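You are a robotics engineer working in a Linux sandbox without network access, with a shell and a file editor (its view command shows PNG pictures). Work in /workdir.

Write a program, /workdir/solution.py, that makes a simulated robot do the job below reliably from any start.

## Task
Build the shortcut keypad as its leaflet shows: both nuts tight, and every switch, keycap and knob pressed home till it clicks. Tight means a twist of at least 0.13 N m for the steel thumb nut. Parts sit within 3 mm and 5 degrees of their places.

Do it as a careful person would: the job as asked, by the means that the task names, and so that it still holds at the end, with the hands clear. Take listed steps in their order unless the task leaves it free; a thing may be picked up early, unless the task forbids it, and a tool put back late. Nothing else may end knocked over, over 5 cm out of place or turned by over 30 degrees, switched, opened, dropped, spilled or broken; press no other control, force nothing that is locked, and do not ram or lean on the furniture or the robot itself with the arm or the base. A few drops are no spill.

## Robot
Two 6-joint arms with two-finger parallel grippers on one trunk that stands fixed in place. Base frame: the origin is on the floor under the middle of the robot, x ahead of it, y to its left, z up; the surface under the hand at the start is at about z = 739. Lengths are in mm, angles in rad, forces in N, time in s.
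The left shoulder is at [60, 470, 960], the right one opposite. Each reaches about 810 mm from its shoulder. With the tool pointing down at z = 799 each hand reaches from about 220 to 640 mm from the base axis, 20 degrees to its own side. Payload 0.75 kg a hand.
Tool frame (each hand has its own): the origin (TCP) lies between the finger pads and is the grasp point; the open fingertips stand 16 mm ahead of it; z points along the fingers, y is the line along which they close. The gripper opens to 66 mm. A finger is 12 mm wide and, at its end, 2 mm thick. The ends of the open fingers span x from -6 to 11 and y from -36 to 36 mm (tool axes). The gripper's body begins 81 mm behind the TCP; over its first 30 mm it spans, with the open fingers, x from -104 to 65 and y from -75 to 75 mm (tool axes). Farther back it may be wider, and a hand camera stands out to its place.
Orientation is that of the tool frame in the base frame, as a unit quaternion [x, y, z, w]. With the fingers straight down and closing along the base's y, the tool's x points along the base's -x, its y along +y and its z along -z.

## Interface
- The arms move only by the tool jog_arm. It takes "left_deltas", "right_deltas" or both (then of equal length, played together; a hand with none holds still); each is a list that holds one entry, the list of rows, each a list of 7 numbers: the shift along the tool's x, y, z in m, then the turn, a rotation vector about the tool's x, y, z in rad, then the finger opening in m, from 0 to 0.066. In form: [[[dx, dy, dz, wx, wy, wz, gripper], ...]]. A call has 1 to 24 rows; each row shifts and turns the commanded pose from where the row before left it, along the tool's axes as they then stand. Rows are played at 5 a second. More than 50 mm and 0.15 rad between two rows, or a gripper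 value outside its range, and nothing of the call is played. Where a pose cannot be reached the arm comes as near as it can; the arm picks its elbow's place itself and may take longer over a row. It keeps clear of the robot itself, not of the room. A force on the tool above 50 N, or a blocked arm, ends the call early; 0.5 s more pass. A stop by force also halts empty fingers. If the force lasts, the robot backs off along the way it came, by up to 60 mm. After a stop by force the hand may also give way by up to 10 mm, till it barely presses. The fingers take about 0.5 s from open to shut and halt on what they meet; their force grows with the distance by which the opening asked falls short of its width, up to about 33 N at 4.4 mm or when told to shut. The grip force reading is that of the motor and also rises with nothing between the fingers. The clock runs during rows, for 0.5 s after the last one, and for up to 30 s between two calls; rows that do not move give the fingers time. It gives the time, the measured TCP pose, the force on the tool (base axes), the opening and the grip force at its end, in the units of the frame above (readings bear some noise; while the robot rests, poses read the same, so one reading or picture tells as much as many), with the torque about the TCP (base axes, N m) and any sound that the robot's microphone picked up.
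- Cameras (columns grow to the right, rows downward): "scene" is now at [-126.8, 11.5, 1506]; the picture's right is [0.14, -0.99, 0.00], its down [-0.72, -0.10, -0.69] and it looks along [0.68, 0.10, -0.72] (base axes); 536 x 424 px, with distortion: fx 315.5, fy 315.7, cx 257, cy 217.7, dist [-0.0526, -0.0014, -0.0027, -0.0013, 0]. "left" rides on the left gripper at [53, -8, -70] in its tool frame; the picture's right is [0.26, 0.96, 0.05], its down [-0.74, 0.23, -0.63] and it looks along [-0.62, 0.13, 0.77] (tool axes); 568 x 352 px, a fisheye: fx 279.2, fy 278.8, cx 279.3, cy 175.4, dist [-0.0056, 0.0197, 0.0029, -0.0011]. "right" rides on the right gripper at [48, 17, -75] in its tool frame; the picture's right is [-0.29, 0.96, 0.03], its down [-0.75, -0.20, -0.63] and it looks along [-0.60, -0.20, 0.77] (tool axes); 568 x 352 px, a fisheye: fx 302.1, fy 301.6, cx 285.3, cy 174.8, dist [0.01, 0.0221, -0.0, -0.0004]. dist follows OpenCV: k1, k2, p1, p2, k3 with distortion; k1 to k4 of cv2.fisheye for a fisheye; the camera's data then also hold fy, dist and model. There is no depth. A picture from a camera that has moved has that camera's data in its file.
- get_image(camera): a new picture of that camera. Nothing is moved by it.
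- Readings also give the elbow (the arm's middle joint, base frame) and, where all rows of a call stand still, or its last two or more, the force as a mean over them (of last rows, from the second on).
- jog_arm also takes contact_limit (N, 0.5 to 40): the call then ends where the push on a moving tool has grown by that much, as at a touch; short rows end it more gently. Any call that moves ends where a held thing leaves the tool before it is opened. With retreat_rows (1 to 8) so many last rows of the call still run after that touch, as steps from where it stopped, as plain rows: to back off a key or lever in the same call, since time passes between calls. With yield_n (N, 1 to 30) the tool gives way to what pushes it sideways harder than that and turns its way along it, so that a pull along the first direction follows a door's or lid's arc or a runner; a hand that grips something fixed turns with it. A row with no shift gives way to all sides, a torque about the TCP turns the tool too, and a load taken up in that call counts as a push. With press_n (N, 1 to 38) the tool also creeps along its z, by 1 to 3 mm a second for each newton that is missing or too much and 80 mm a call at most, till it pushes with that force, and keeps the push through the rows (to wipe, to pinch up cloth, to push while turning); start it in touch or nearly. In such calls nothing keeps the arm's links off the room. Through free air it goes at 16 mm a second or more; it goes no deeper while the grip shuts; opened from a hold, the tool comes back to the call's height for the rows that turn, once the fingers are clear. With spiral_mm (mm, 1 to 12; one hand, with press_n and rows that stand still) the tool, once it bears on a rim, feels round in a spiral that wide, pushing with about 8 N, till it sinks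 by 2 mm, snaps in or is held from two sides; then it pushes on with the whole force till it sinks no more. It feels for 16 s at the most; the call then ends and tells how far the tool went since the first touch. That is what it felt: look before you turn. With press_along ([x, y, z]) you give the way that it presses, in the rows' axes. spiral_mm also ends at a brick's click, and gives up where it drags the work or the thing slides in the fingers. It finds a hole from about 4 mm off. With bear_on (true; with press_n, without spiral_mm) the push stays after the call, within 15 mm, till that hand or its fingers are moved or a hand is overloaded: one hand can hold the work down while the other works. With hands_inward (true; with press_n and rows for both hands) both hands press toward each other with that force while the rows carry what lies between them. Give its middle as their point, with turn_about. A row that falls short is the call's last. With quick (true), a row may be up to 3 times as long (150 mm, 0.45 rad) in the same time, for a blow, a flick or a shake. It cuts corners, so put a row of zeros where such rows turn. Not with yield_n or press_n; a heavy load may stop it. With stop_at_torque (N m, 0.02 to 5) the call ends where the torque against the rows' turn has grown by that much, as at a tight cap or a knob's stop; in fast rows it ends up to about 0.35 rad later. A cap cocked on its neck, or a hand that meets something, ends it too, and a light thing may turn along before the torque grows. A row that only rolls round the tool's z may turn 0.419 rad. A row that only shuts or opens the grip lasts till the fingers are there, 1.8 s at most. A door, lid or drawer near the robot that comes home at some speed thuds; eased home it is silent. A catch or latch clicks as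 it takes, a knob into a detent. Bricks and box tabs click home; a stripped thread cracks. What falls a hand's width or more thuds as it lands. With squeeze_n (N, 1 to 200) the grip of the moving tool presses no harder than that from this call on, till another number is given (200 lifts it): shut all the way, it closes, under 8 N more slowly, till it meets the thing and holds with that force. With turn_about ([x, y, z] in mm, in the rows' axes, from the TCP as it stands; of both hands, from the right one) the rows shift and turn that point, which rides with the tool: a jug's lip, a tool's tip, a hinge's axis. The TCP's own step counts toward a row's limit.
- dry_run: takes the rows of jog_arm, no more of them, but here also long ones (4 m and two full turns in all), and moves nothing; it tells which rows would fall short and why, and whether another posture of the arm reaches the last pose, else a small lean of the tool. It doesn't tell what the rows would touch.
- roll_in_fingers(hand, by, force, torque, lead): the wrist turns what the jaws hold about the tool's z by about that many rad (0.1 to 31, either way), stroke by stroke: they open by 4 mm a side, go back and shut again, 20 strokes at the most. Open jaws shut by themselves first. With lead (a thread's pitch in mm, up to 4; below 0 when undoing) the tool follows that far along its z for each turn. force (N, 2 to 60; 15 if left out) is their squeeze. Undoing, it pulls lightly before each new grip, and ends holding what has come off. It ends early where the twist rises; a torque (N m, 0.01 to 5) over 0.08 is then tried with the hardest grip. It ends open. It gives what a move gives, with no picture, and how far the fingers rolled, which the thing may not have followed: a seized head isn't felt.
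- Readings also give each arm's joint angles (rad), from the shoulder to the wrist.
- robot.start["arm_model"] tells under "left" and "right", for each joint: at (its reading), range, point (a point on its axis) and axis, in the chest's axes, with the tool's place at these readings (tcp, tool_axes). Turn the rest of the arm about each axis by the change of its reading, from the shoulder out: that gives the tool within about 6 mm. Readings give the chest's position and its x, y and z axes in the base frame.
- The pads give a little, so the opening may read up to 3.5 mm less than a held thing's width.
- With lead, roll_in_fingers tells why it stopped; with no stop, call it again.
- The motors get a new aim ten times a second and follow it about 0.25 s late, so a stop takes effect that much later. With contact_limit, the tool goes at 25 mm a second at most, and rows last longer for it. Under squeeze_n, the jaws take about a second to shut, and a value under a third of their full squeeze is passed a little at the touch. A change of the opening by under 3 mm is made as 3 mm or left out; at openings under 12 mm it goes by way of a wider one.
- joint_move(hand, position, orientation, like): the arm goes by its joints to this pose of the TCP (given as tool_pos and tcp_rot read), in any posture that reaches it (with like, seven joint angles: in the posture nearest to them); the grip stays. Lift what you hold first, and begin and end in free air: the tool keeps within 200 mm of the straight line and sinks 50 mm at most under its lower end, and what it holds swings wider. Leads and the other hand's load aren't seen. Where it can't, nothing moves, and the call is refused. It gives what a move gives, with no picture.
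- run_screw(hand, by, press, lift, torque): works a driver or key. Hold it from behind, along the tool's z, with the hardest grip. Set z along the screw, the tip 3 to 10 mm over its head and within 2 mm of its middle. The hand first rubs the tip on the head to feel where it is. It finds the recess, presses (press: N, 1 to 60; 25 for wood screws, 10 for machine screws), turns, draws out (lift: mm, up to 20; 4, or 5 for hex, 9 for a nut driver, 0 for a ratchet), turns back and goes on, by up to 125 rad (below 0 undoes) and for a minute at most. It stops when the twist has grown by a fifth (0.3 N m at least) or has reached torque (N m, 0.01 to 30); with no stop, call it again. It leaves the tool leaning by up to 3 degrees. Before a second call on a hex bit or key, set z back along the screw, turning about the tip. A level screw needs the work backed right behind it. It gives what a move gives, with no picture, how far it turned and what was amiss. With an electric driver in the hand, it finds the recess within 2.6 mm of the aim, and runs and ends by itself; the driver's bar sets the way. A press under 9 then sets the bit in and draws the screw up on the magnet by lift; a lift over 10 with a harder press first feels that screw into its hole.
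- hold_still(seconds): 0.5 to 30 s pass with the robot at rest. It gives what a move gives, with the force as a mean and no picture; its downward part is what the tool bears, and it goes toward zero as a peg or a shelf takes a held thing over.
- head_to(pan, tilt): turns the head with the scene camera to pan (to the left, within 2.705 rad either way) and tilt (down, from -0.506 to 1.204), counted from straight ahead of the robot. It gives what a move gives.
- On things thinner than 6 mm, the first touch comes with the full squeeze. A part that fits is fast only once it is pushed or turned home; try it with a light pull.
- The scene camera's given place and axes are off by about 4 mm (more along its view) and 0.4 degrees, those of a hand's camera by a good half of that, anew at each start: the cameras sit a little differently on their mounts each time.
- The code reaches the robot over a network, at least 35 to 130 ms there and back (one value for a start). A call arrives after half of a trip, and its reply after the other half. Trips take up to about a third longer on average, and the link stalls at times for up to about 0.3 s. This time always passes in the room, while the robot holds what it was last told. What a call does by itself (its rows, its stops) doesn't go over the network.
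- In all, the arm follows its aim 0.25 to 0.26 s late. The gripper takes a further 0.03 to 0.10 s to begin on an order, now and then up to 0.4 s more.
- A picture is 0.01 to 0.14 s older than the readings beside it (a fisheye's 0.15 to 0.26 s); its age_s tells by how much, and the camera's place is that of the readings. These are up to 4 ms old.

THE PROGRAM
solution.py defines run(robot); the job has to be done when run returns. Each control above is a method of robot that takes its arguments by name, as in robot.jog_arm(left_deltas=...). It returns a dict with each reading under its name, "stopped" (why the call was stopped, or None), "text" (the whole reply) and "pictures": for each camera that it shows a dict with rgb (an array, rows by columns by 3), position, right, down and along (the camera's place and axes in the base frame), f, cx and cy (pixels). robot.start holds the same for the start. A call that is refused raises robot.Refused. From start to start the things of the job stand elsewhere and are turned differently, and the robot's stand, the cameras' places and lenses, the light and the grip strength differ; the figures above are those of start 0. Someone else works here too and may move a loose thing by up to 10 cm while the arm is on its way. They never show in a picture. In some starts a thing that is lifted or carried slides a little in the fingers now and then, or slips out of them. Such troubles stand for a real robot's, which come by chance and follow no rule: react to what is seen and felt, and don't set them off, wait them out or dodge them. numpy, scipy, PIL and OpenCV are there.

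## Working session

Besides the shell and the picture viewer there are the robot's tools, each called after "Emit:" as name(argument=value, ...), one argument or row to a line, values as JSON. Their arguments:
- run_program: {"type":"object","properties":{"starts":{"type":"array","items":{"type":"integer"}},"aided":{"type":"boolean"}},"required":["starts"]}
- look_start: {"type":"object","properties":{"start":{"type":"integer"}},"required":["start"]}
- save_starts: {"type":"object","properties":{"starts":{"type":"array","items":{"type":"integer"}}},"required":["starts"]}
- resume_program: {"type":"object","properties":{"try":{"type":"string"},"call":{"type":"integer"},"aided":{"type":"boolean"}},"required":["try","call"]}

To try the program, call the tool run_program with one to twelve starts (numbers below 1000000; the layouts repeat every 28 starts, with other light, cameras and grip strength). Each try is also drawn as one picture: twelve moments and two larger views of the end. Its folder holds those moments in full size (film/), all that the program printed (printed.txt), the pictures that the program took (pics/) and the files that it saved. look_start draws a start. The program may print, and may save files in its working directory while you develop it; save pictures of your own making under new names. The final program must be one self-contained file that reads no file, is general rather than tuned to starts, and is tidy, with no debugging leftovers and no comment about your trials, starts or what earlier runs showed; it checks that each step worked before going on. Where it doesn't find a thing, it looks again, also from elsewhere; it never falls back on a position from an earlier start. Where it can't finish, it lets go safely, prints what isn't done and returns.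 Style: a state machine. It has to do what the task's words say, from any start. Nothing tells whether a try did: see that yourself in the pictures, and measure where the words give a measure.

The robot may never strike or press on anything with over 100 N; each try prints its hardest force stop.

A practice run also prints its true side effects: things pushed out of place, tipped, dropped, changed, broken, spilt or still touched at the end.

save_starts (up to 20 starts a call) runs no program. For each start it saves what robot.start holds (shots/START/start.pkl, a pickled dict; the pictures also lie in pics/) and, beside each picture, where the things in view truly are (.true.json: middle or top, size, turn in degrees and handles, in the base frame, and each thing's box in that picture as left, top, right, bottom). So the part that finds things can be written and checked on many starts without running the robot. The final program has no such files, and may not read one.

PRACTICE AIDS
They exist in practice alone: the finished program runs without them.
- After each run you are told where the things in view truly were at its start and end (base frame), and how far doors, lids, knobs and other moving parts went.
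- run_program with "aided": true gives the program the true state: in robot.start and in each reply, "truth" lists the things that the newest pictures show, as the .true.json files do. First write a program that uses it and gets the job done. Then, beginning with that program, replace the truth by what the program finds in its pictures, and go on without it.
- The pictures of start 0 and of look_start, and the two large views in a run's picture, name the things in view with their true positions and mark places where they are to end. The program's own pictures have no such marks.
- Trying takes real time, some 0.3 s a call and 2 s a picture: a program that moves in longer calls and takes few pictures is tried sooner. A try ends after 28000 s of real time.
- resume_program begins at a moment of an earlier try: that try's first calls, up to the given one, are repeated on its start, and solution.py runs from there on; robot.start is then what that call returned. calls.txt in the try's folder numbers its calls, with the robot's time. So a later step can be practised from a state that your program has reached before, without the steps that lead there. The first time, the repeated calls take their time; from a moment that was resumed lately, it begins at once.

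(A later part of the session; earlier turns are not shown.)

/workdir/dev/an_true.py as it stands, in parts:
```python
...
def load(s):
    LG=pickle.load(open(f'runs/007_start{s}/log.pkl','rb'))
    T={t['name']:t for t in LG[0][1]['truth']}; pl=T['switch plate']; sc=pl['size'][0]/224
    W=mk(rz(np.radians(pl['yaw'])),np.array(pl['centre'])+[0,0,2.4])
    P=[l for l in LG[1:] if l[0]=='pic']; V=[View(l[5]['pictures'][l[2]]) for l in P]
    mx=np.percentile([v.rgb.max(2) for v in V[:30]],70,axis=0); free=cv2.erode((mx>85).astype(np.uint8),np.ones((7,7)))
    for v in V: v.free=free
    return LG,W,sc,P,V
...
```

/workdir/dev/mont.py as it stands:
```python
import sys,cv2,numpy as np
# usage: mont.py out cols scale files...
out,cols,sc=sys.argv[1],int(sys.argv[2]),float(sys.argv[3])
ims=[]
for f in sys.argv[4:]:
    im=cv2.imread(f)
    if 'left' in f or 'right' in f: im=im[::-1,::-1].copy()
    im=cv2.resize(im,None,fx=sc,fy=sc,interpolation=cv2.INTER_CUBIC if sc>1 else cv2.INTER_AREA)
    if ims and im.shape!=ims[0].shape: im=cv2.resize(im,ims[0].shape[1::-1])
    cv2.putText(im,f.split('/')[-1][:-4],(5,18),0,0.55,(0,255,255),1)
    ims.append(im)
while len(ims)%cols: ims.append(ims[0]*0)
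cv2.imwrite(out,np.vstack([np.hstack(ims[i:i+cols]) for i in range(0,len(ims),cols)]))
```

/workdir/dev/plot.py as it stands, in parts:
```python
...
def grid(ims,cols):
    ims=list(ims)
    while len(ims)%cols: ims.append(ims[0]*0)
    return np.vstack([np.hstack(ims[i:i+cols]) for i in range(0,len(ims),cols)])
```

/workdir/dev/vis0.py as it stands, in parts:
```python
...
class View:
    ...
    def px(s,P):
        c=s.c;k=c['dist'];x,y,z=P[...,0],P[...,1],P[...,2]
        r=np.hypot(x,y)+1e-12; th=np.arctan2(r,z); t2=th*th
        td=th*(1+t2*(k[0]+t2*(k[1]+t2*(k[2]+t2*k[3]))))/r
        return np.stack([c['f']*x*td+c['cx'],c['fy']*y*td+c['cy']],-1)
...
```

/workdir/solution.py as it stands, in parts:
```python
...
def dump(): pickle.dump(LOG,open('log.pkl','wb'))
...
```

View /workdir/tmp/a.png

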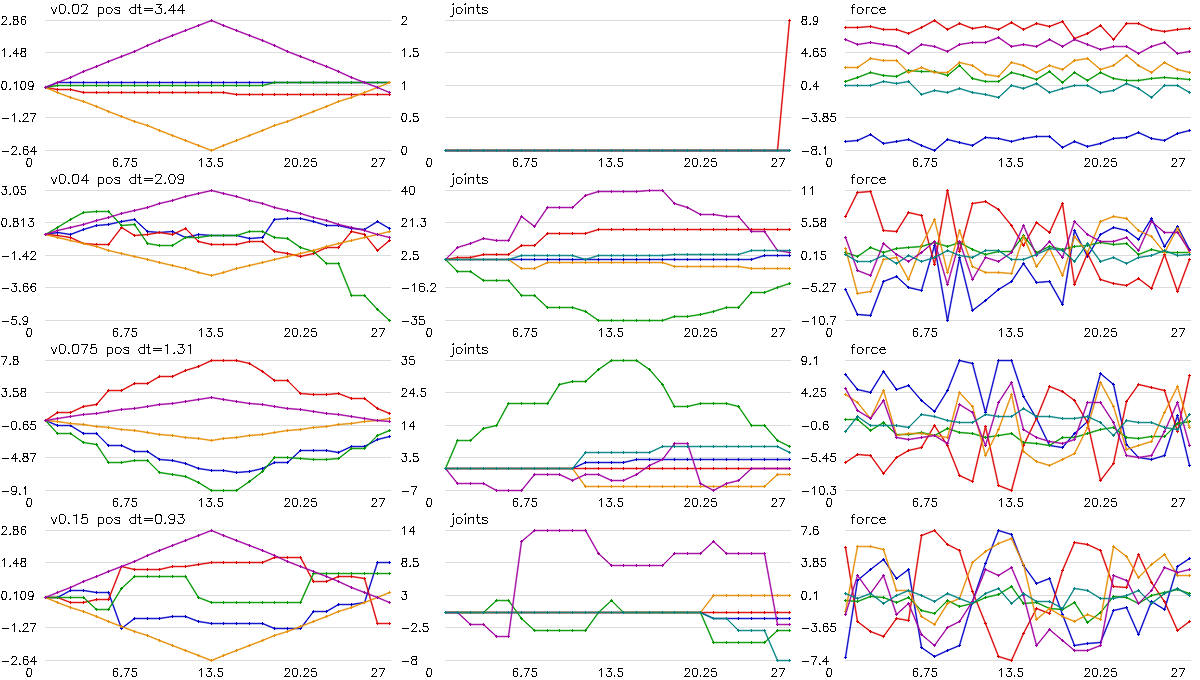

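```bash
cd /workdir; mkdir -p src
cat > src/a_geometry.py <<'E'
"""Builds the shortcut keypad from its leaflet with two soft arms and their cameras.

Lengths are in mm, angles in rad, poses are 4 x 4 matrices in the base frame.
"""
import itertools

import cv2
import numpy as np
from scipy.optimize import linear_sum_assignment
from scipy.spatial.transform import Rotation

# ---------------------------------------------------------------- geometry

UP = np.array([0.0, 0.0, 1.0])
TOOL_DOWN = np.diag([-1.0, 1.0, -1.0])


def rot(vector):
    return cv2.Rodrigues(np.asarray(vector, float))[0]


def rot_z(angle):
    return rot([0.0, 0.0, angle])


def rotvec(matrix):
    axis = 0.5 * np.array([matrix[2, 1] - matrix[1, 2], matrix[0, 2] - matrix[2, 0], matrix[1, 0] - matrix[0, 1]])
    sine, cosine = norm(axis), 0.5 * (np.trace(matrix[:3, :3]) - 1)
    if cosine < -0.99:
        return Rotation.from_matrix(matrix[:3, :3]).as_rotvec()
    return axis * (np.arctan2(sine, cosine) / sine if sine > 1e-12 else 1.0)


def pose(rotation=None, position=(0, 0, 0)):
    result = np.eye(4)
    if rotation is not None:
        result[:3, :3] = rotation
    result[:3, 3] = position
    return result


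def small_pose(six):
    return pose(rot(six[3:]), six[:3])


def pose_vector(frame):
    return np.r_[frame[:3, 3], rotvec(frame)]


def inverse(frame):
    return pose(frame[:3, :3].T, -frame[:3, :3].T @ frame[:3, 3])


def apply(frame, points):
    return np.asarray(points, float) @ frame[:3, :3].T + frame[:3, 3]


def shifted(frame, shift):
    return pose(frame[:3, :3], frame[:3, 3] + shift)


def raised(frame, height):
    return shifted(frame, UP * height)


def turned_about(frame, point, vector):
    turn = rot(vector)
    return pose(turn, point - turn @ point) @ frame


def blend(first, second, share):
    turn = rotvec(first[:3, :3].T @ second[:3, :3])
    return pose(first[:3, :3] @ rot(turn * share), first[:3, 3] + share * (second[:3, 3] - first[:3, 3]))


def norm(vectors):
    return np.linalg.norm(vectors, axis=-1)


def unit(vectors):
    return vectors / np.maximum(norm(vectors), 1e-12)[..., None]


def wrap(angle, period=2 * np.pi):
    return (angle + period / 2) % period - period / 2


def heading(vector):
    return np.arctan2(vector[1], vector[0])


def yaw_of(frame):
    return heading(frame[:3, 0])


def tilt_of(frame):
    return np.arccos(np.clip(frame[2, 2], -1, 1))


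def level(position, yaw):
    return pose(rot_z(yaw), position)


def derivative(function, steps):
    """The value of a function of a change, at no change, and its Jacobian there."""
    value = function(np.zeros(len(steps)))
    return value, np.stack([(function(step) - value) / step.sum() for step in np.diag(steps)], -1)


E
cat > src/b_arm.py <<'E'
# ---------------------------------------------------------------- arms

JOINTS = [0, 1, 3, 4, 5, 6]
WRIST = 200.0          # from the wrist's centre to the TCP
FINGERTIP = 16.0       # from the TCP to the fingertips
WIDE = 66.0
FULL_GRIP = 200


class Trouble(Exception):
    """A step did not work out; the state machine decides how to go on."""


class Chain:
    """The kinematics of one arm."""

    def __init__(self, model, chest):
        self.zero = np.array(model["at"])[JOINTS]
        self.limits = np.array(model["range"])[JOINTS]
        self.points = np.array(model["point"])[JOINTS] + chest
        self.axes = unit(np.array(model["axis"])[JOINTS])
        self.tool = pose(Rotation.from_matrix(np.array(model["tool_axes"]).T).as_matrix(), model["tcp"] + chest)
        self.shoulder = self.points[1]

    def forward(self, joints):
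        """The tool's pose and its Jacobian."""
        turn, shift = np.eye(3), np.zeros(3)
        axes, points = np.empty((6, 3)), np.empty((6, 3))
        for i in range(6):
            axes[i], points[i] = turn @ self.axes[i], turn @ self.points[i] + shift
            turn = turn @ rot(self.axes[i] * (joints[i] - self.zero[i]))
            shift = points[i] - turn @ self.points[i]
        tool = pose(turn, shift) @ self.tool
        return tool, np.vstack([np.cross(axes, tool[:3, 3] - points).T, axes.T])

    def solve(self, target, joints):
        """The joint angles for a pose, starting from the given ones."""
        weights = np.array([1, 1, 1, WRIST, WRIST, WRIST])
        for _ in range(60):
            tool, jacobian = self.forward(joints)
            error = weights * np.r_[target[:3, 3] - tool[:3, 3], rotvec(target[:3, :3] @ tool[:3, :3].T)]
            if np.abs(error).max() < 0.01:
                break
            jacobian = jacobian * weights[:, None]
            step = np.linalg.solve(jacobian.T @ jacobian + 4 * np.eye(6), jacobian.T @ error)
            joints = joints + step * min(1.0, 0.4 / np.abs(step).max())
        return joints


class Arm:
    """One arm, steered by its true pose. Its joints stick, so the command has to lead them by their slack."""

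    SLACK = np.array([3.0, 17.0, 5.0, 3.0, 3.5, 2.0]) * 1e-3
    DROOP = np.array([0.0, -6.0, -1.0, 0.0, 0.0, 0.0]) * 1e-3

    def __init__(self, robot, side, calibration):
        self.robot, self.side, self.calibration = robot, side, calibration
        self.sign = 1 if side == "left" else -1
        self.chain = Chain(robot.start["arm_model"][side], np.round(robot.start["chest position"]))
        self.note(robot.start)
        self.command = self.read_pose
        self.aim = self.joints
        self.opening = self.gap

    def note(self, reply):
        side = self.side
        self.reply = reply
        self.read_pose = pose(Rotation.from_quat(reply[side + "_tcp_rot"]).as_matrix(), reply[side + "_tool_pos"])
        self.joints = self.chain.solve(self.read_pose, np.array(reply[side + "_joint angles"])[JOINTS])
        self.gap = reply[side + "_finger_gap"]
        self.force = np.array(reply[side + "_contact_force"])

    @property
    def tool(self):
        return self.chain.forward(self.joints + self.calibration.joint_error(self, self.joints))[0]

    def joints_for(self, tool, near):
        true = self.chain.solve(tool, near + self.calibration.joint_error(self, near))
        return true - self.calibration.joint_error(self, true)

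    def play(self, aims, opening=None, **options):
        """Sends the joints' aims as rows; gives the reason of a stop."""
        openings = np.broadcast_to(self.opening if opening is None else opening, len(aims))
        for first in range(0, len(aims), 24):
            rows = []
            for aim, width in zip(aims[first:first + 24], openings[first:]):
                step = pose_vector(inverse(self.command) @ self.chain.forward(aim)[0])
                step = np.r_[step[:3].round(1), step[3:].round(4)] * (not np.array_equal(aim, self.aim))
                self.command, self.aim, self.opening = self.command @ small_pose(step), aim, float(width)
                rows.append([*(step[:3] / 1000).tolist(), *step[3:].tolist(), self.opening / 1000])
            self.note(self.robot.jog_arm(**{self.side + "_deltas": [rows]}, **options))
            if self.reply["stopped"]:
                self.command, self.aim = self.read_pose, self.joints
                return self.reply["stopped"]
        return None

    def leading(self, path):
        """The aims under which the joints follow a path."""
        aims, last, lead = [], self.joints, np.clip(self.aim - self.joints - self.DROOP, -self.SLACK, self.SLACK)
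        for joints in path:
            lead = np.clip(lead + (joints - last) * self.SLACK / 1e-3, -self.SLACK, self.SLACK)
            aims.append(joints + self.DROOP + lead)
            last = joints
        return aims

    def line(self, targets, step=35.0, turn=0.11):
        """The joint path along straight lines through the poses."""
        path, joints, start = [], self.joints, self.tool
        for target in targets:
            change = pose_vector(inverse(start) @ target)
            count = int(max(norm(change[:3]) / step, norm(change[3:]) / turn)) + 1
            for i in range(count):
                joints = self.joints_for(blend(start, target, (i + 1) / count), joints)
                path.append(joints)
            start = target
        return path

    def move(self, *targets, step=30.0, opening=None, rest=0, **options):
        aims = self.leading(self.line(targets, step))
        return self.play(aims + aims[-1:] * rest, opening, **options)

    def grip(self, opening, rows=1, **options):
        self.play([self.aim] * rows, opening, **options)
        return self.gap


E
cat > dev/rec.py <<'E'
# ---- dev recorder
import pickle, os, time, sys
np.set_printoptions(precision=2,suppress=True,linewidth=220)
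class Rec:
    def __init__(s,robot):
        s.r=robot; s.start=robot.start; s.Refused=robot.Refused; s.n=0; s.f=open('rec.pkl','wb'); s.put('start',{},robot.start); s.truth=robot.start.get('truth'); s.t=0
    def put(s,name,kw,r):
        if isinstance(r,dict):
            r=dict(r); r['pictures']={k:{**{a:b for a,b in c.items() if a!='rgb'},'png':cv2.imencode('.png',c['rgb'],[cv2.IMWRITE_PNG_COMPRESSION,1])[1]} for k,c in r.get('pictures',{}).items()}
        pickle.dump((name,kw,r),s.f); s.f.flush()
    def __getattr__(s,name):
        if name.startswith('__'): raise AttributeError(name)
        def f(**kw):
            s.n+=1
            try: r=getattr(s.r,name)(**kw)
            except s.Refused as e:
                s.put(name,kw,'refused: %s'%e); raise
            s.put(name,kw,r); s.t=r.get('t',s.t)
            if r.get('truth'): s.truth=r['truth']
            return r
        return f
def extra(r):
    keep=[l for l in r['text'].split('\n') if not l.startswith(('t:','left_','right_','chest','head pan','left joints','right joints'))]
    return ' | '.join(keep)
E
cat > dev/ex6.py <<'E'
class Cal:
    def joint_error(s,arm,q): return np.array([14.5, -15.9, 27.5, -13.2, -49.5, -36.4])*1e-3*(arm.side=='left')
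def run(robot):
    robot=Rec(robot); out=open('out.txt','w')
    L=Arm(robot,'left',Cal()); R=Arm(robot,'right',Cal())
    def say(tag): print(robot.n,tag,'t',robot.t,L.tool[:3,3],'lag',((L.aim-L.joints)*1000).round(0),'F',L.force,L.reply['left_torque'],L.gap,extra(L.reply),file=out,flush=True)
    R.move(pose(TOOL_DOWN,[300,-400,1000]))
    L.move(pose(TOOL_DOWN,[480,165,800]),rest=1); say('hover')
    for g in (66,50,35,20,10,0):
        L.grip(g,2); say('g'); robot.get_image(camera='left')
    P=pose(TOOL_DOWN,[480,165,755])
    L.move(raised(P,8),step=10); say('above')
    L.move(raised(P,-5),step=3); say('touch'); robot.get_image(camera='left')
    a0=L.aim
    for d in ([0,20,0,0,0,0],[0,40,0,0,0,0],[0,60,0,0,0,0],[0,60,10,0,0,0],[0,60,20,0,0,0],[0,80,20,0,0,0],[0,80,30,0,0,0],[0,80,30,0,10,0],[0,80,30,0,-10,0],[10,80,30,0,0,0],[-10,80,30,0,0,0],[0,80,30,10,0,0],[0,80,30,-10,0,0],[0,120,45,0,0,0]):
        L.play([a0+np.array(d)*1e-3]*3); say(str(d))
    robot.get_image(camera='left')
    L.play([(L.aim+a0)/2,a0]); say('back')
    for lim in (3,8):
        L.move(raised(P,20),step=10); say('up')
        L.move(raised(P,12),step=10); say('above')
        L.move(raised(P,-25),step=2,contact_limit=lim); say('climit%d'%lim)
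    L.move(raised(P,20),step=10); say('up')
    L.move(raised(P,3),step=10); say('above')
    L.play([L.aim]*10,press_n=15); say('press15')
    L.play([L.aim]*3); say('after')
    L.play([L.aim]*10,press_n=15,bear_on=True); say('press15 bear')
    L.play([L.aim]*3); say('after')
    L.move(raised(P,20),step=10); say('up')
    L.move(raised(P,60),step=10,opening=30); say('up')
    r=robot.joint_move(hand='left',position=L.read_pose[:3,3].tolist(),orientation=Rotation.from_matrix(L.read_pose[:3,:3]).as_quat().tolist()); L.command=L.read_pose; L.aim=L.joints; L.note(r); say('jm')
    B=level([575,106,739],np.radians(-76)); stud=apply(B,np.array([-100,12,30])*0.958)
    S=pose(TOOL_DOWN,stud+[0,0,16-10])
    L.move(raised(S,30)); say('over stud'); L.move(S,step=5); say('stud %s'%S[:3,3]); robot.get_image(camera='left')
    L.grip(0); say('grip'); robot.get_image(camera='left')
    for d in ([0,0,8],[0,0,15],[-20,0,15],[-45,0,15],[-60,20,15],[-70,40,15],[-70,40,0]):
        L.move(shifted(S,d),step=4,rest=2); say(str(d)); r=robot.get_image(camera='left'); print(r['truth'][0],file=out)
    L.grip(30); L.move(raised(L.tool,60))
E
cat src/a_geometry.py src/b_arm.py dev/rec.py dev/ex6.py > solution.py
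```

```text
(no output)
```

Emit:
run_program(
  starts=[0],
  aided=true,
)

```text
start 0: the program crashed; ended at 28 s after 29 calls; force stops 1, the hardest at 55 N; side effects: none; picture: runs/011_start0/film.png
truly, at the start (base frame, mm): keypad base middle [575.0, 106.0, 753.0], turned -76.0 degrees; keypad circuit board middle [401.0, -58.0, 749.0], turned -91.0 degrees; switch plate middle [367.0, 244.0, 762.0], turned -75.0 degrees; steel thumb nut middle [446.0, 207.0, 744.0], turned 48.0 degrees; steel thumb nut middle [393.0, 99.0, 744.0], turned -71.0 degrees; pink key switch middle [510.0, 263.0, 748.0], turned -145.0 degrees; orange key switch middle [465.0, 1.0, 748.0], turned -21.0 degrees; yellow key switch middle [437.0, 255.0, 748.0], turned 15.0 degrees; red key switch middle [591.0, 410.0, 748.0], turned 41.0 degrees; green key switch middle [428.0, 313.0, 748.0], turned -95.0 degrees; blue key switch middle [308.0, 205.0, 748.0], turned -52.0 degrees; white key switch middle [424.0, 392.0, 748.0], turned 22.0 degrees; pink keycap middle [600.0, 325.0, 744.0], turned 82.0 degrees; orange keycap middle [612.0, -80.0, 744.0], turned 96.0 degrees; yellow keycap middle [476.0, -33.0, 744.0], turned 4.0 degrees; red keycap middle [565.0, -49.0, 744.0], turned -130.0 degrees
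truly, at the end (base frame, mm): keypad base middle [575.0, 106.0, 753.0], turned -76.0 degrees; keypad circuit board middle [401.0, -58.0, 749.0], turned -91.0 degrees; switch plate middle [367.0, 244.0, 762.0], turned -75.0 degrees; steel thumb nut middle [446.0, 207.0, 744.0], turned 48.0 degrees; steel thumb nut middle [393.0, 99.0, 744.0], turned -71.0 degrees; pink key switch middle [510.0, 263.0, 748.0], turned -145.0 degrees; orange key switch middle [465.0, 1.0, 748.0], turned -21.0 degrees; yellow key switch middle [437.0, 255.0, 748.0], turned 15.0 degrees; red key switch middle [591.0, 410.0, 748.0], turned 41.0 degrees; green key switch middle [428.0, 313.0, 748.0], turned -95.0 degrees; blue key switch middle [308.0, 205.0, 748.0], turned -52.0 degrees; white key switch middle [424.0, 392.0, 748.0], turned 22.0 degrees; pink keycap middle [600.0, 325.0, 744.0], turned 82.0 degrees; orange keycap middle [612.0, -80.0, 744.0], turned 96.0 degrees; yellow keycap middle [476.0, -33.0, 744.0], turned 4.0 degrees; red keycap middle [565.0, -49.0, 744.0], turned -130.0 degrees
Traceback (most recent call last):
  File "solution.py", line 275, in run
    L.play([a0+np.array(d)*1e-3]*3); say(str(d))
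    ~~~~~~^^^^^^^^^^^^^^^^^^^^^^^^^
  File "solution.py", line 200, in play
    self.note(self.robot.jog_arm(**{self.side + "_deltas": [rows]}, **options))
              ~~~~~~~~~~~~~~~~~~^^^^^^^^^^^^^^^^^^^^^^^^^^^^^^^^^^^^^^^^^^^^^^
  File "solution.py", line 250, in f
    try: r=getattr(s.r,name)(**kw)
           ~~~~~~~~~~~~~~~~~^^^^^^
Refused: row 1 steps farther than a row can; nothing moved
```

```bash
cd /workdir; D=$(ls -d runs/*/ | tail -1); cat $D/out.txt | cut -c1-330; python3 dev/mont.py tmp/a.png 3 0.9 $(ls $D/pics/*left.png | sed -n '2p;4,8p;10,11p;17p')
```

```text
2 hover t 5.4 [479.08 166.48 801.8 ] lag [  3.  17. -11.   7.  -8.   2.] F [-8.5  7.1  1.9] [0.16, 0.13, -0.06] 66.0 
3 g t 6.3 [479.49 166.18 801.91] lag [ 3. 16. -9.  5. -8.  4.] F [-9.6  8.1  1.3] [0.11, 0.11, -0.05] 66.0 
5 g t 7.5 [480.47 165.15 801.77] lag [  3.  16. -10.   6.  -0.   3.] F [-2.8  2.2  2.3] [0.15, 0.18, -0.03] 49.9 
7 g t 8.8 [480.07 165.46 801.55] lag [ 3. 16. -9.  6. -3.  3.] F [-10.6   7.3   0.7] [-0.1, -0.18, -0.03] 35.0 
9 g t 9.8 [479.87 164.87 801.74] lag [ 3. 15. -8.  3. -4.  2.] F [-10.2   7.9   1.3] [0.0, -0.12, 0.0] 19.9 
11 g t 11.0 [480.07 165.07 801.75] lag [ 3. 16. -9.  4. -2.  1.] F [-7.4  5.8  0.4] [-0.04, 0.08, 0.01] 10.1 
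13 g t 12.2 [479.57 164.37 801.74] lag [ 2. 15. -7.  3. -4.  1.] F [-7.1  6.1  2. ] [0.09, -0.03, 0.01] 0.0 
15 above t 13.7 [479.07 166.51 762.42] lag [-1. 13. -3.  2. -1.  0.] F [-3.3  1.3  2.1] [0.09, 0.2, 0.01] 0.0 
16 touch t 15.2 [480.2  166.42 755.66] lag [  3.  20.  -1.   4. -24.  -1.] F [-8.3  6.8 12.3] [0.2, 0.43, 0.04] 0.0 
18 [0, 20, 0, 0, 0, 0] t 16.4 [480.4  166.42 755.66] lag [  4.  39.  -0.   4. -25.  -1.] F [-9.9  9.1 22.1] [0.25, 0.38, 0.02] 0.0 
19 [0, 40, 0, 0, 0, 0] t 17.6 [480.51 166.4  755.65] lag [  3.  58.   2.   6. -27.  -2.] F [-16.8  12.7  29. ] [0.15, 0.25, 0.0] 0.0 
20 [0, 60, 0, 0, 0, 0] t 18.8 [480.61 166.5  755.65] lag [  3.  78.   2.   6. -27.  -2.] F [-25.3  18.9  36.6] [0.04, -0.12, -0.02] 0.0 
21 [0, 60, 10, 0, 0, 0] t 19.9 [480.61 166.5  755.65] lag [  3.  78.  12.   6. -27.  -2.] F [-19.1  14.5  38.6] [0.06, 0.13, 0.0] 0.0 
22 [0, 60, 20, 0, 0, 0] t 21.1 [480.61 166.6  755.65] lag [  4.  78.  22.   6. -27.  -2.] F [-10.5   9.3  37.9] [-0.08, -0.01, 0.02] 0.0 
23 [0, 80, 20, 0, 0, 0] t 22.2 [480.71 166.6  755.75] lag [  4.  98.  22.   6. -27.  -4.] F [-10.8   8.   44. ] [0.26, 0.24, -0.04] 0.0 
24 [0, 80, 30, 0, 0, 0] t 23.4 [480.71 166.6  755.75] lag [  4.  98.  32.   6. -27.  -4.] F [-12.1   9.1  44.2] [-0.04, -0.16, 0.0] 0.0 
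25 [0, 80, 30, 0, 10, 0] t 24.6 [480.71 166.7  755.75] lag [  4.  98.  32.   6. -17.  -4.] F [-9.5  8.3 47.6] [-0.05, -0.24, -0.03] 0.0 
26 [0, 80, 30, 0, -10, 0] t 25.7 [480.71 166.7  755.75] lag [  4.  98.  32.   6. -37.  -4.] F [-11.9   9.5  46. ] [0.07, 0.19, 0.0] 0.0 
27 [10, 80, 30, 0, 0, 0] t 26.9 [480.71 166.7  755.75] lag [ 14.  98.  32.   6. -27.  -4.] F [-2.3  4.3 47.4] [0.23, 0.27, 0.06] 0.0 
28 [-10, 80, 30, 0, 0, 0] t 27.8 [480.44 168.25 755.71] lag [0. 0. 0. 0. 0. 0.] F [-3.2  2.9  0.5] [0.1, 0.15, -0.03] 0.0 stops so far: 1, the hardest at 55 N | stopped in row 2 (left hand): the force on the tool passed its limit at 55 N (the readings are from after the stop); the commanded pose is now the measured one
```

View /workdir/tmp/a.png

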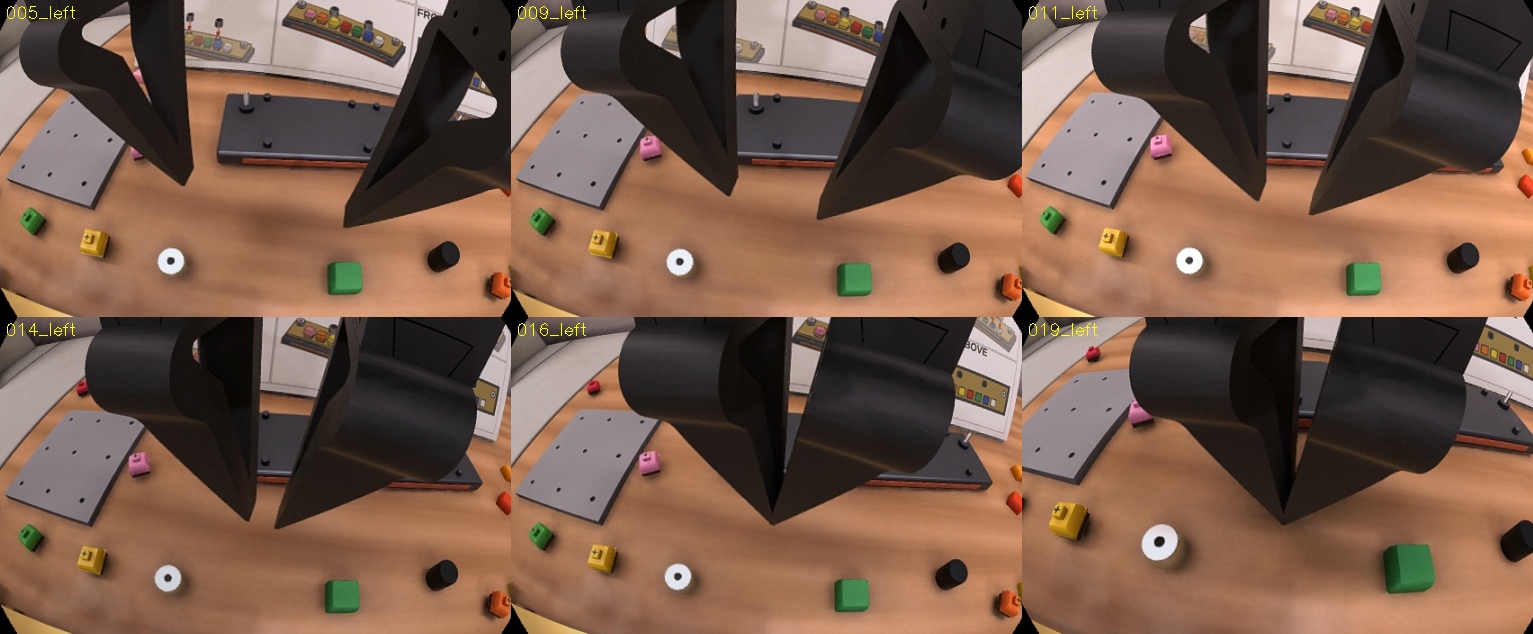

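```bash
cd /workdir; python3 - <<'E'
import re
s=open('dev/ex6.py').read()
s=re.sub(r"for d in \(\[0,20,0.*\):","for d in ([0,20,8,0,0,0],[0,45,18,0,0,0]):",s,1)
s=s.replace("for g in (66,50,35,20,10,0)","for g in (66,0)")
open('dev/ex6.py','w').write(s)
E
cat src/a_geometry.py src/b_arm.py dev/rec.py dev/ex6.py > solution.py
```

```text
<stdin>:3: DeprecationWarning: 'count' is passed as positional argument
```

Emit:
run_program(
  starts=[0],
  aided=true,
)

```text
start 0: the program ran to its end; ended at 57 s after 49 calls; force stops 0; side effects: none; picture: runs/012_start0/film.png
truly, at the start (base frame, mm): keypad base middle [575.0, 106.0, 753.0], turned -76.0 degrees; keypad circuit board middle [401.0, -58.0, 749.0], turned -91.0 degrees; switch plate middle [367.0, 244.0, 762.0], turned -75.0 degrees; steel thumb nut middle [446.0, 207.0, 744.0], turned 48.0 degrees; steel thumb nut middle [393.0, 99.0, 744.0], turned -71.0 degrees; pink key switch middle [510.0, 263.0, 748.0], turned -145.0 degrees; orange key switch middle [465.0, 1.0, 748.0], turned -21.0 degrees; yellow key switch middle [437.0, 255.0, 748.0], turned 15.0 degrees; red key switch middle [591.0, 410.0, 748.0], turned 41.0 degrees; green key switch middle [428.0, 313.0, 748.0], turned -95.0 degrees; blue key switch middle [308.0, 205.0, 748.0], turned -52.0 degrees; white key switch middle [424.0, 392.0, 748.0], turned 22.0 degrees; pink keycap middle [600.0, 325.0, 744.0], turned 82.0 degrees; orange keycap middle [612.0, -80.0, 744.0], turned 96.0 degrees; yellow keycap middle [476.0, -33.0, 744.0], turned 4.0 degrees; red keycap middle [565.0, -49.0, 744.0], turned -130.0 degrees
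truly, at the end (base frame, mm): keypad base middle [574.0, 106.0, 753.0], turned -74.0 degrees; keypad circuit board middle [401.0, -58.0, 749.0], turned -91.0 degrees; switch plate middle [367.0, 244.0, 762.0], turned -75.0 degrees; steel thumb nut middle [446.0, 207.0, 744.0], turned 48.0 degrees; steel thumb nut middle [393.0, 99.0, 744.0], turned -71.0 degrees; orange key switch middle [465.0, 1.0, 748.0], turned -21.0 degrees; yellow key switch middle [437.0, 255.0, 748.0], turned 15.0 degrees; green key switch middle [428.0, 313.0, 748.0], turned -95.0 degrees; blue key switch middle [308.0, 205.0, 748.0], turned -52.0 degrees; white key switch middle [424.0, 392.0, 748.0], turned 22.0 degrees; orange keycap middle [612.0, -80.0, 744.0], turned 96.0 degrees; yellow keycap middle [476.0, -33.0, 744.0], turned 4.0 degrees; red keycap middle [565.0, -49.0, 744.0], turned -130.0 degrees; green keycap middle [462.0, 118.0, 744.0], turned -80.0 degrees; blue keycap middle [493.0, -101.0, 744.0], turned -108.0 degrees; white keycap middle [707.0, -217.0, 744.0], turned 17.0 degrees
```

```bash
cd /workdir; D=$(ls -d runs/*/ | tail -1); tail -n +8 $D/out.txt | cut -c1-400; python3 dev/mont.py tmp/a.png 3 0.9 $(ls $D/pics/*left.png | sed -n '6,7p;9p;11p;13,14p')
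```

```text
13 back t 14.3 [480.98 165.24 755.61] lag [  3.  21.  -5.   3. -13.   5.] F [-3.2  2.6 19.8] [0.24, 0.43, -0.09] 0.0 
14 up t 15.2 [479.01 167.   769.2 ] lag [  4. -36.   2.   5.  -0.   2.] F [ 1.9 -1.5 -5.3] [-0.17, -0.13, 0.01] 0.0 
15 above t 16.0 [480.98 165.46 768.3 ] lag [ 4. 10.  8.  6. -9.  2.] F [-2.2  1.4  2.8] [0.17, 0.2, -0.04] 0.0 
16 climit3 t 18.1 [480.19 165.92 755.68] lag [0. 0. 0. 0. 0. 0.] F [ 4.2 -2.9  0.6] [-0.04, -0.14, -0.05] 0.0 stopped in row 8 (left hand): the force on the tool changed by as much as was asked; the commanded pose now lies on the row's line, as far along as the tool got
17 up t 19.0 [476.03 167.8  770.87] lag [  1. -32.   5.  -1. -15.  -0.] F [ 1.1 -1.4 -6. ] [-0.06, -0.22, -0.04] 0.0 
18 above t 19.8 [477.49 165.33 769.47] lag [  1.  13.  10.  -4. -26.  -1.] F [-8.2  6.2  2.9] [0.08, 0.19, 0.01] 0.0 
19 climit8 t 22.9 [476.48 166.21 755.6 ] lag [0. 0. 0. 0. 0. 0.] F [-2.9  2.   4.7] [-0.1, -0.19, -0.01] 0.0 stopped in row 13 (left hand): the force on the tool changed by as much as was asked; the commanded pose now lies on the row's line, as far along as the tool got
20 up t 23.8 [478.4  167.03 771.17] lag [ -2. -31.  -5.   2.  -3.  -2.] F [-1.4  1.5 -5.9] [-0.08, -0.16, 0.04] 0.0 
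21 above t 24.9 [480.37 164.76 762.34] lag [  1.  17.   8.   3. -15.  -3.] F [-1.4  1.6  2.3] [0.17, 0.16, -0.05] 0.0 
22 press15 t 27.4 [480.87 165.02 755.72] lag [ 2.  6.  6.  6.  2. -4.] F [-5.   5.  19.7] [-0.08, 0.07, 0.01] 0.0 
23 after t 28.6 [480.87 165.02 755.72] lag [ 2.  6.  6.  6.  2. -4.] F [-4.8  5.  19.6] [-0.04, 0.09, -0.05] 0.0 
24 press15 bear t 31.2 [480.87 165.02 755.72] lag [ 2.  6.  6.  6.  2. -4.] F [-5.4  3.7 18.2] [0.1, 0.14, -0.06] 0.0 
25 after t 32.3 [480.87 165.02 755.72] lag [ 2.  6.  6.  6.  2. -4.] F [-4.7  4.2 18.4] [0.01, 0.21, -0.07] 0.0 
26 up t 33.3 [478.6  166.39 760.67] lag [  2. -51.   4.   5.  18.  -4.] F [ 8.8 -6.5 -5.4] [-0.01, -0.03, 0.0] 0.0 
27 up t 35.0 [478.22 166.39 799.44] lag [  1. -50. -12.   4.  23.  -2.] F [-0.6  1.7 -4.8] [-0.09, -0.16, -0.02] 30.0 
28 jm t 35.9 [477.13 167.11 797.11] lag [ 0. -4. -0. -0. -3.  0.] F [ 1.2 -0.1  2.5] [0.02, 0.05, 0.02] 30.0 
29 over stud t 37.5 [557.69 205.38 791.3 ] lag [ -2.  -2. -24.   4.   7.  -6.] F [-2.2  0.5  0.8] [0.14, 0.15, -0.02] 30.0 
30 stud [562.98 201.74 773.74] t 38.9 [560.19 203.31 769.59] lag [  0.   5.  -8.   0. -10.   1.] F [-5.6  3.2  7.7] [0.03, 0.12, -0.09] 29.5 
32 grip t 39.9 [561.38 201.18 769.45] lag [-1.  3. -4. -2. -4.  6.] F [-3.8  1.   8.4] [0.08, 0.1, 0.01] 0.0 
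34 [0, 0, 8] t 41.7 [557.81 204.53 769.4 ] lag [ -3. -43. -10.  -2.  -1.   2.] F [ 0.8 -0.7 -3.3] [-0.19, -0.12, 0.01] 0.0 
{'name': 'keypad base', 'centre': [579.0, 105.0, 753.0], 'size': [226.0, 65.0, 29.0], 'yaw': -77.0, 'tilt': 0, 'foot_top_z': [739.0, 768.0]}
36 [0, 0, 15] t 44.0 [556.14 205.36 769.61] lag [ -4. -55.  -9.   4.  -2.  -3.] F [-2.7  1.5 -5.3] [-0.01, -0.22, -0.04] 0.0 
{'name': 'keypad base', 'centre': [578.0, 105.0, 753.0], 'size': [226.0, 65.0, 29.0], 'yaw': -77.0, 'tilt': 0, 'foot_top_z': [739.0, 768.0]}
38 [-20, 0, 15] t 46.2 [538.39 204.87 773.2 ] lag [  4. -53.   8.   3. -10.   1.] F [15.6 -9.1 -4. ] [0.13, 0.13, -0.05] 0.0 
{'name': 'keypad base', 'centre': [576.0, 106.0, 753.0], 'size': [226.0, 65.0, 29.0], 'yaw': -75.0, 'tilt': 0, 'foot_top_z': [739.0, 768.0]}
40 [-45, 0, 15] t 48.6 [513.62 203.62 773.64] lag [  1. -56.  13.   3. -12.  -2.] F [14.9 -7.7 -5.2] [0.1, 0.15, 0.0] 0.0 
{'name': 'keypad base', 'centre': [574.0, 106.0, 753.0], 'size': [226.0, 65.0, 29.0], 'yaw': -74.0, 'tilt': 0, 'foot_top_z': [739.0, 768.0]}
42 [-60, 20, 15] t 51.0 [498.99 225.23 775.19] lag [ -1. -50.   5.   4.  -7.   1.] F [12.9 -7.  -3.9] [0.13, 0.15, 0.0] 0.0 
{'name': 'keypad base', 'centre': [574.0, 106.0, 753.0], 'size': [226.0, 65.0, 29.0], 'yaw': -74.0, 'tilt': 0, 'foot_top_z': [739.0, 768.0]}
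44 [-70, 40, 15] t 53.3 [488.79 244.9  775.14] lag [ -1. -50.   3.   1.  -3.   1.] F [11.8 -6.1 -4.9] [0.09, 0.06, 0.02] 0.0 
{'name': 'keypad base', 'centre': [574.0, 106.0, 753.0], 'size': [226.0, 65.0, 29.0], 'yaw': -74.0, 'tilt': 0, 'foot_top_z': [739.0, 768.0]}
46 [-70, 40, 0] t 54.7 [488.67 244.36 768.34] lag [  4.  -9.   2.  -3. -16.   3.] F [-7.9  3.9  3.4] [0.09, 0.22, 0.02] 0.0 
{'name': 'keypad base', 'centre': [574.0, 106.0, 753.0], 'size': [226.0, 65.0, 29.0], 'yaw': -74.0, 'tilt': 0, 'foot_top_z': [739.0, 768.0]}
```

View /workdir/tmp/a.png

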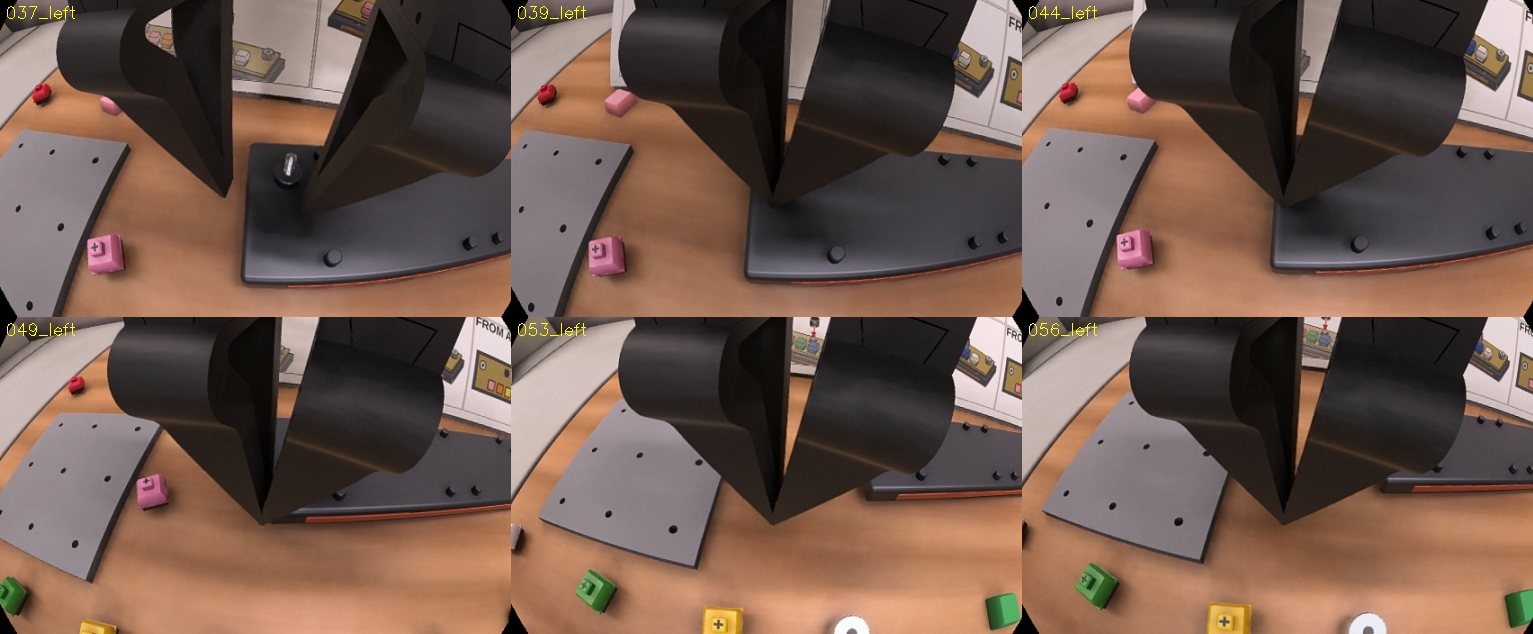

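```bash
cd /workdir
cat > dev/lib.py <<'E'
import pickle,glob,sys,os,json
sys.path.insert(0,'/workdir/dev')
from plot import plot,grid
import numpy as np, cv2
np.set_printoptions(precision=2,suppress=True,linewidth=220)
def rundir(name):
    return sorted(glob.glob(f'/workdir/runs/{name}'))[-1]
def load_rec(name,decode=True):
    out=[]
    with open(rundir(name)+'/rec.pkl','rb') as f:
        while True:
            try: e=pickle.load(f)
            except EOFError: break
            if decode and isinstance(e[2],dict):
                for c in e[2].get('pictures',{}).values(): c['rgb']=cv2.imdecode(c.pop('png'),1)
            out.append(e)
    return out
def save(name,rgb): cv2.imwrite('/workdir/tmp/'+name,np.ascontiguousarray(np.clip(rgb,0,255).astype(np.uint8)[...,::-1]))
def shot(s): return pickle.load(open(f'/workdir/shots/{s}/start.pkl','rb'))
def zoom(rgb,c,r,k,lines=(),text='',dots=()):
    rx,ry=(r,r) if np.isscalar(r) else r
    M=np.array([[k,0,k*(rx-c[0])],[0,k,k*(ry-c[1])]],float)
    im=cv2.warpAffine(np.clip(rgb,0,255).astype(np.uint8),M,(int(2*rx*k),int(2*ry*k)),flags=cv2.INTER_CUBIC)
    for pts,col in lines:
        cv2.polylines(im,[((np.asarray(pts)*k+M[:,2])*16).astype(np.int32)],False,col,1,cv2.LINE_AA,4)
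    for pts,col in dots:
        for p in np.asarray(pts).reshape(-1,2)*k+M[:,2]:
            if abs(p).max()<1e4: cv2.circle(im,(int(p[0]*16),int(p[1]*16)),14,col,-1,cv2.LINE_AA,4)
    im=im[::-1,::-1].copy()
    for i,t in enumerate(text.split('\n')):
        cv2.putText(im,t,(2,12+13*i),0,0.4,(0,0,0),3); cv2.putText(im,t,(2,12+13*i),0,0.4,(255,255,0),1)
    return im
E
cat > tmp/an.py <<'E'
exec(open('dev/lib.py').read()); exec(open('src/a_geometry.py').read()); exec(open('dev/vis0.py').read()); Rot=Rotation
R=load_rec('011*'); st=R[0][2]
X=inverse(pose(Rotation.from_quat(st['left_tcp_rot']).as_matrix(),st['left_tool_pos']))@View(st['pictures']['left']).T
X=small_pose(np.array([0.5,-0.4,-2.5,-0.0048,0,0]))@X
ims=[]
for i,(n,kw,r) in enumerate(R):
    if n!='get_image' or i>14: continue
    g=R[i-1][2]['left_finger_gap']; v=View(r['pictures']['left'])
    if g not in (66,35,10.1): continue
    for sg in (1,-1):
        P=lambda L:v.px(apply(inverse(X),np.array(L,float)*[1,sg,1]+[0,sg*g/2,0]))
        rgb=255*(v.rgb/255)**0.55
        ims.append(zoom(rgb,P([[5,4,2]])[0],50,5,[(P([[-6,0,16],[11,0,16],[11,0,0],[-6,0,0],[-6,0,16]]),(0,255,0))],str(g)))
save('a.png',grid(ims[0::2]+ims[1::2],3))
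E
python3 tmp/an.py
```

```text
(no output)
```

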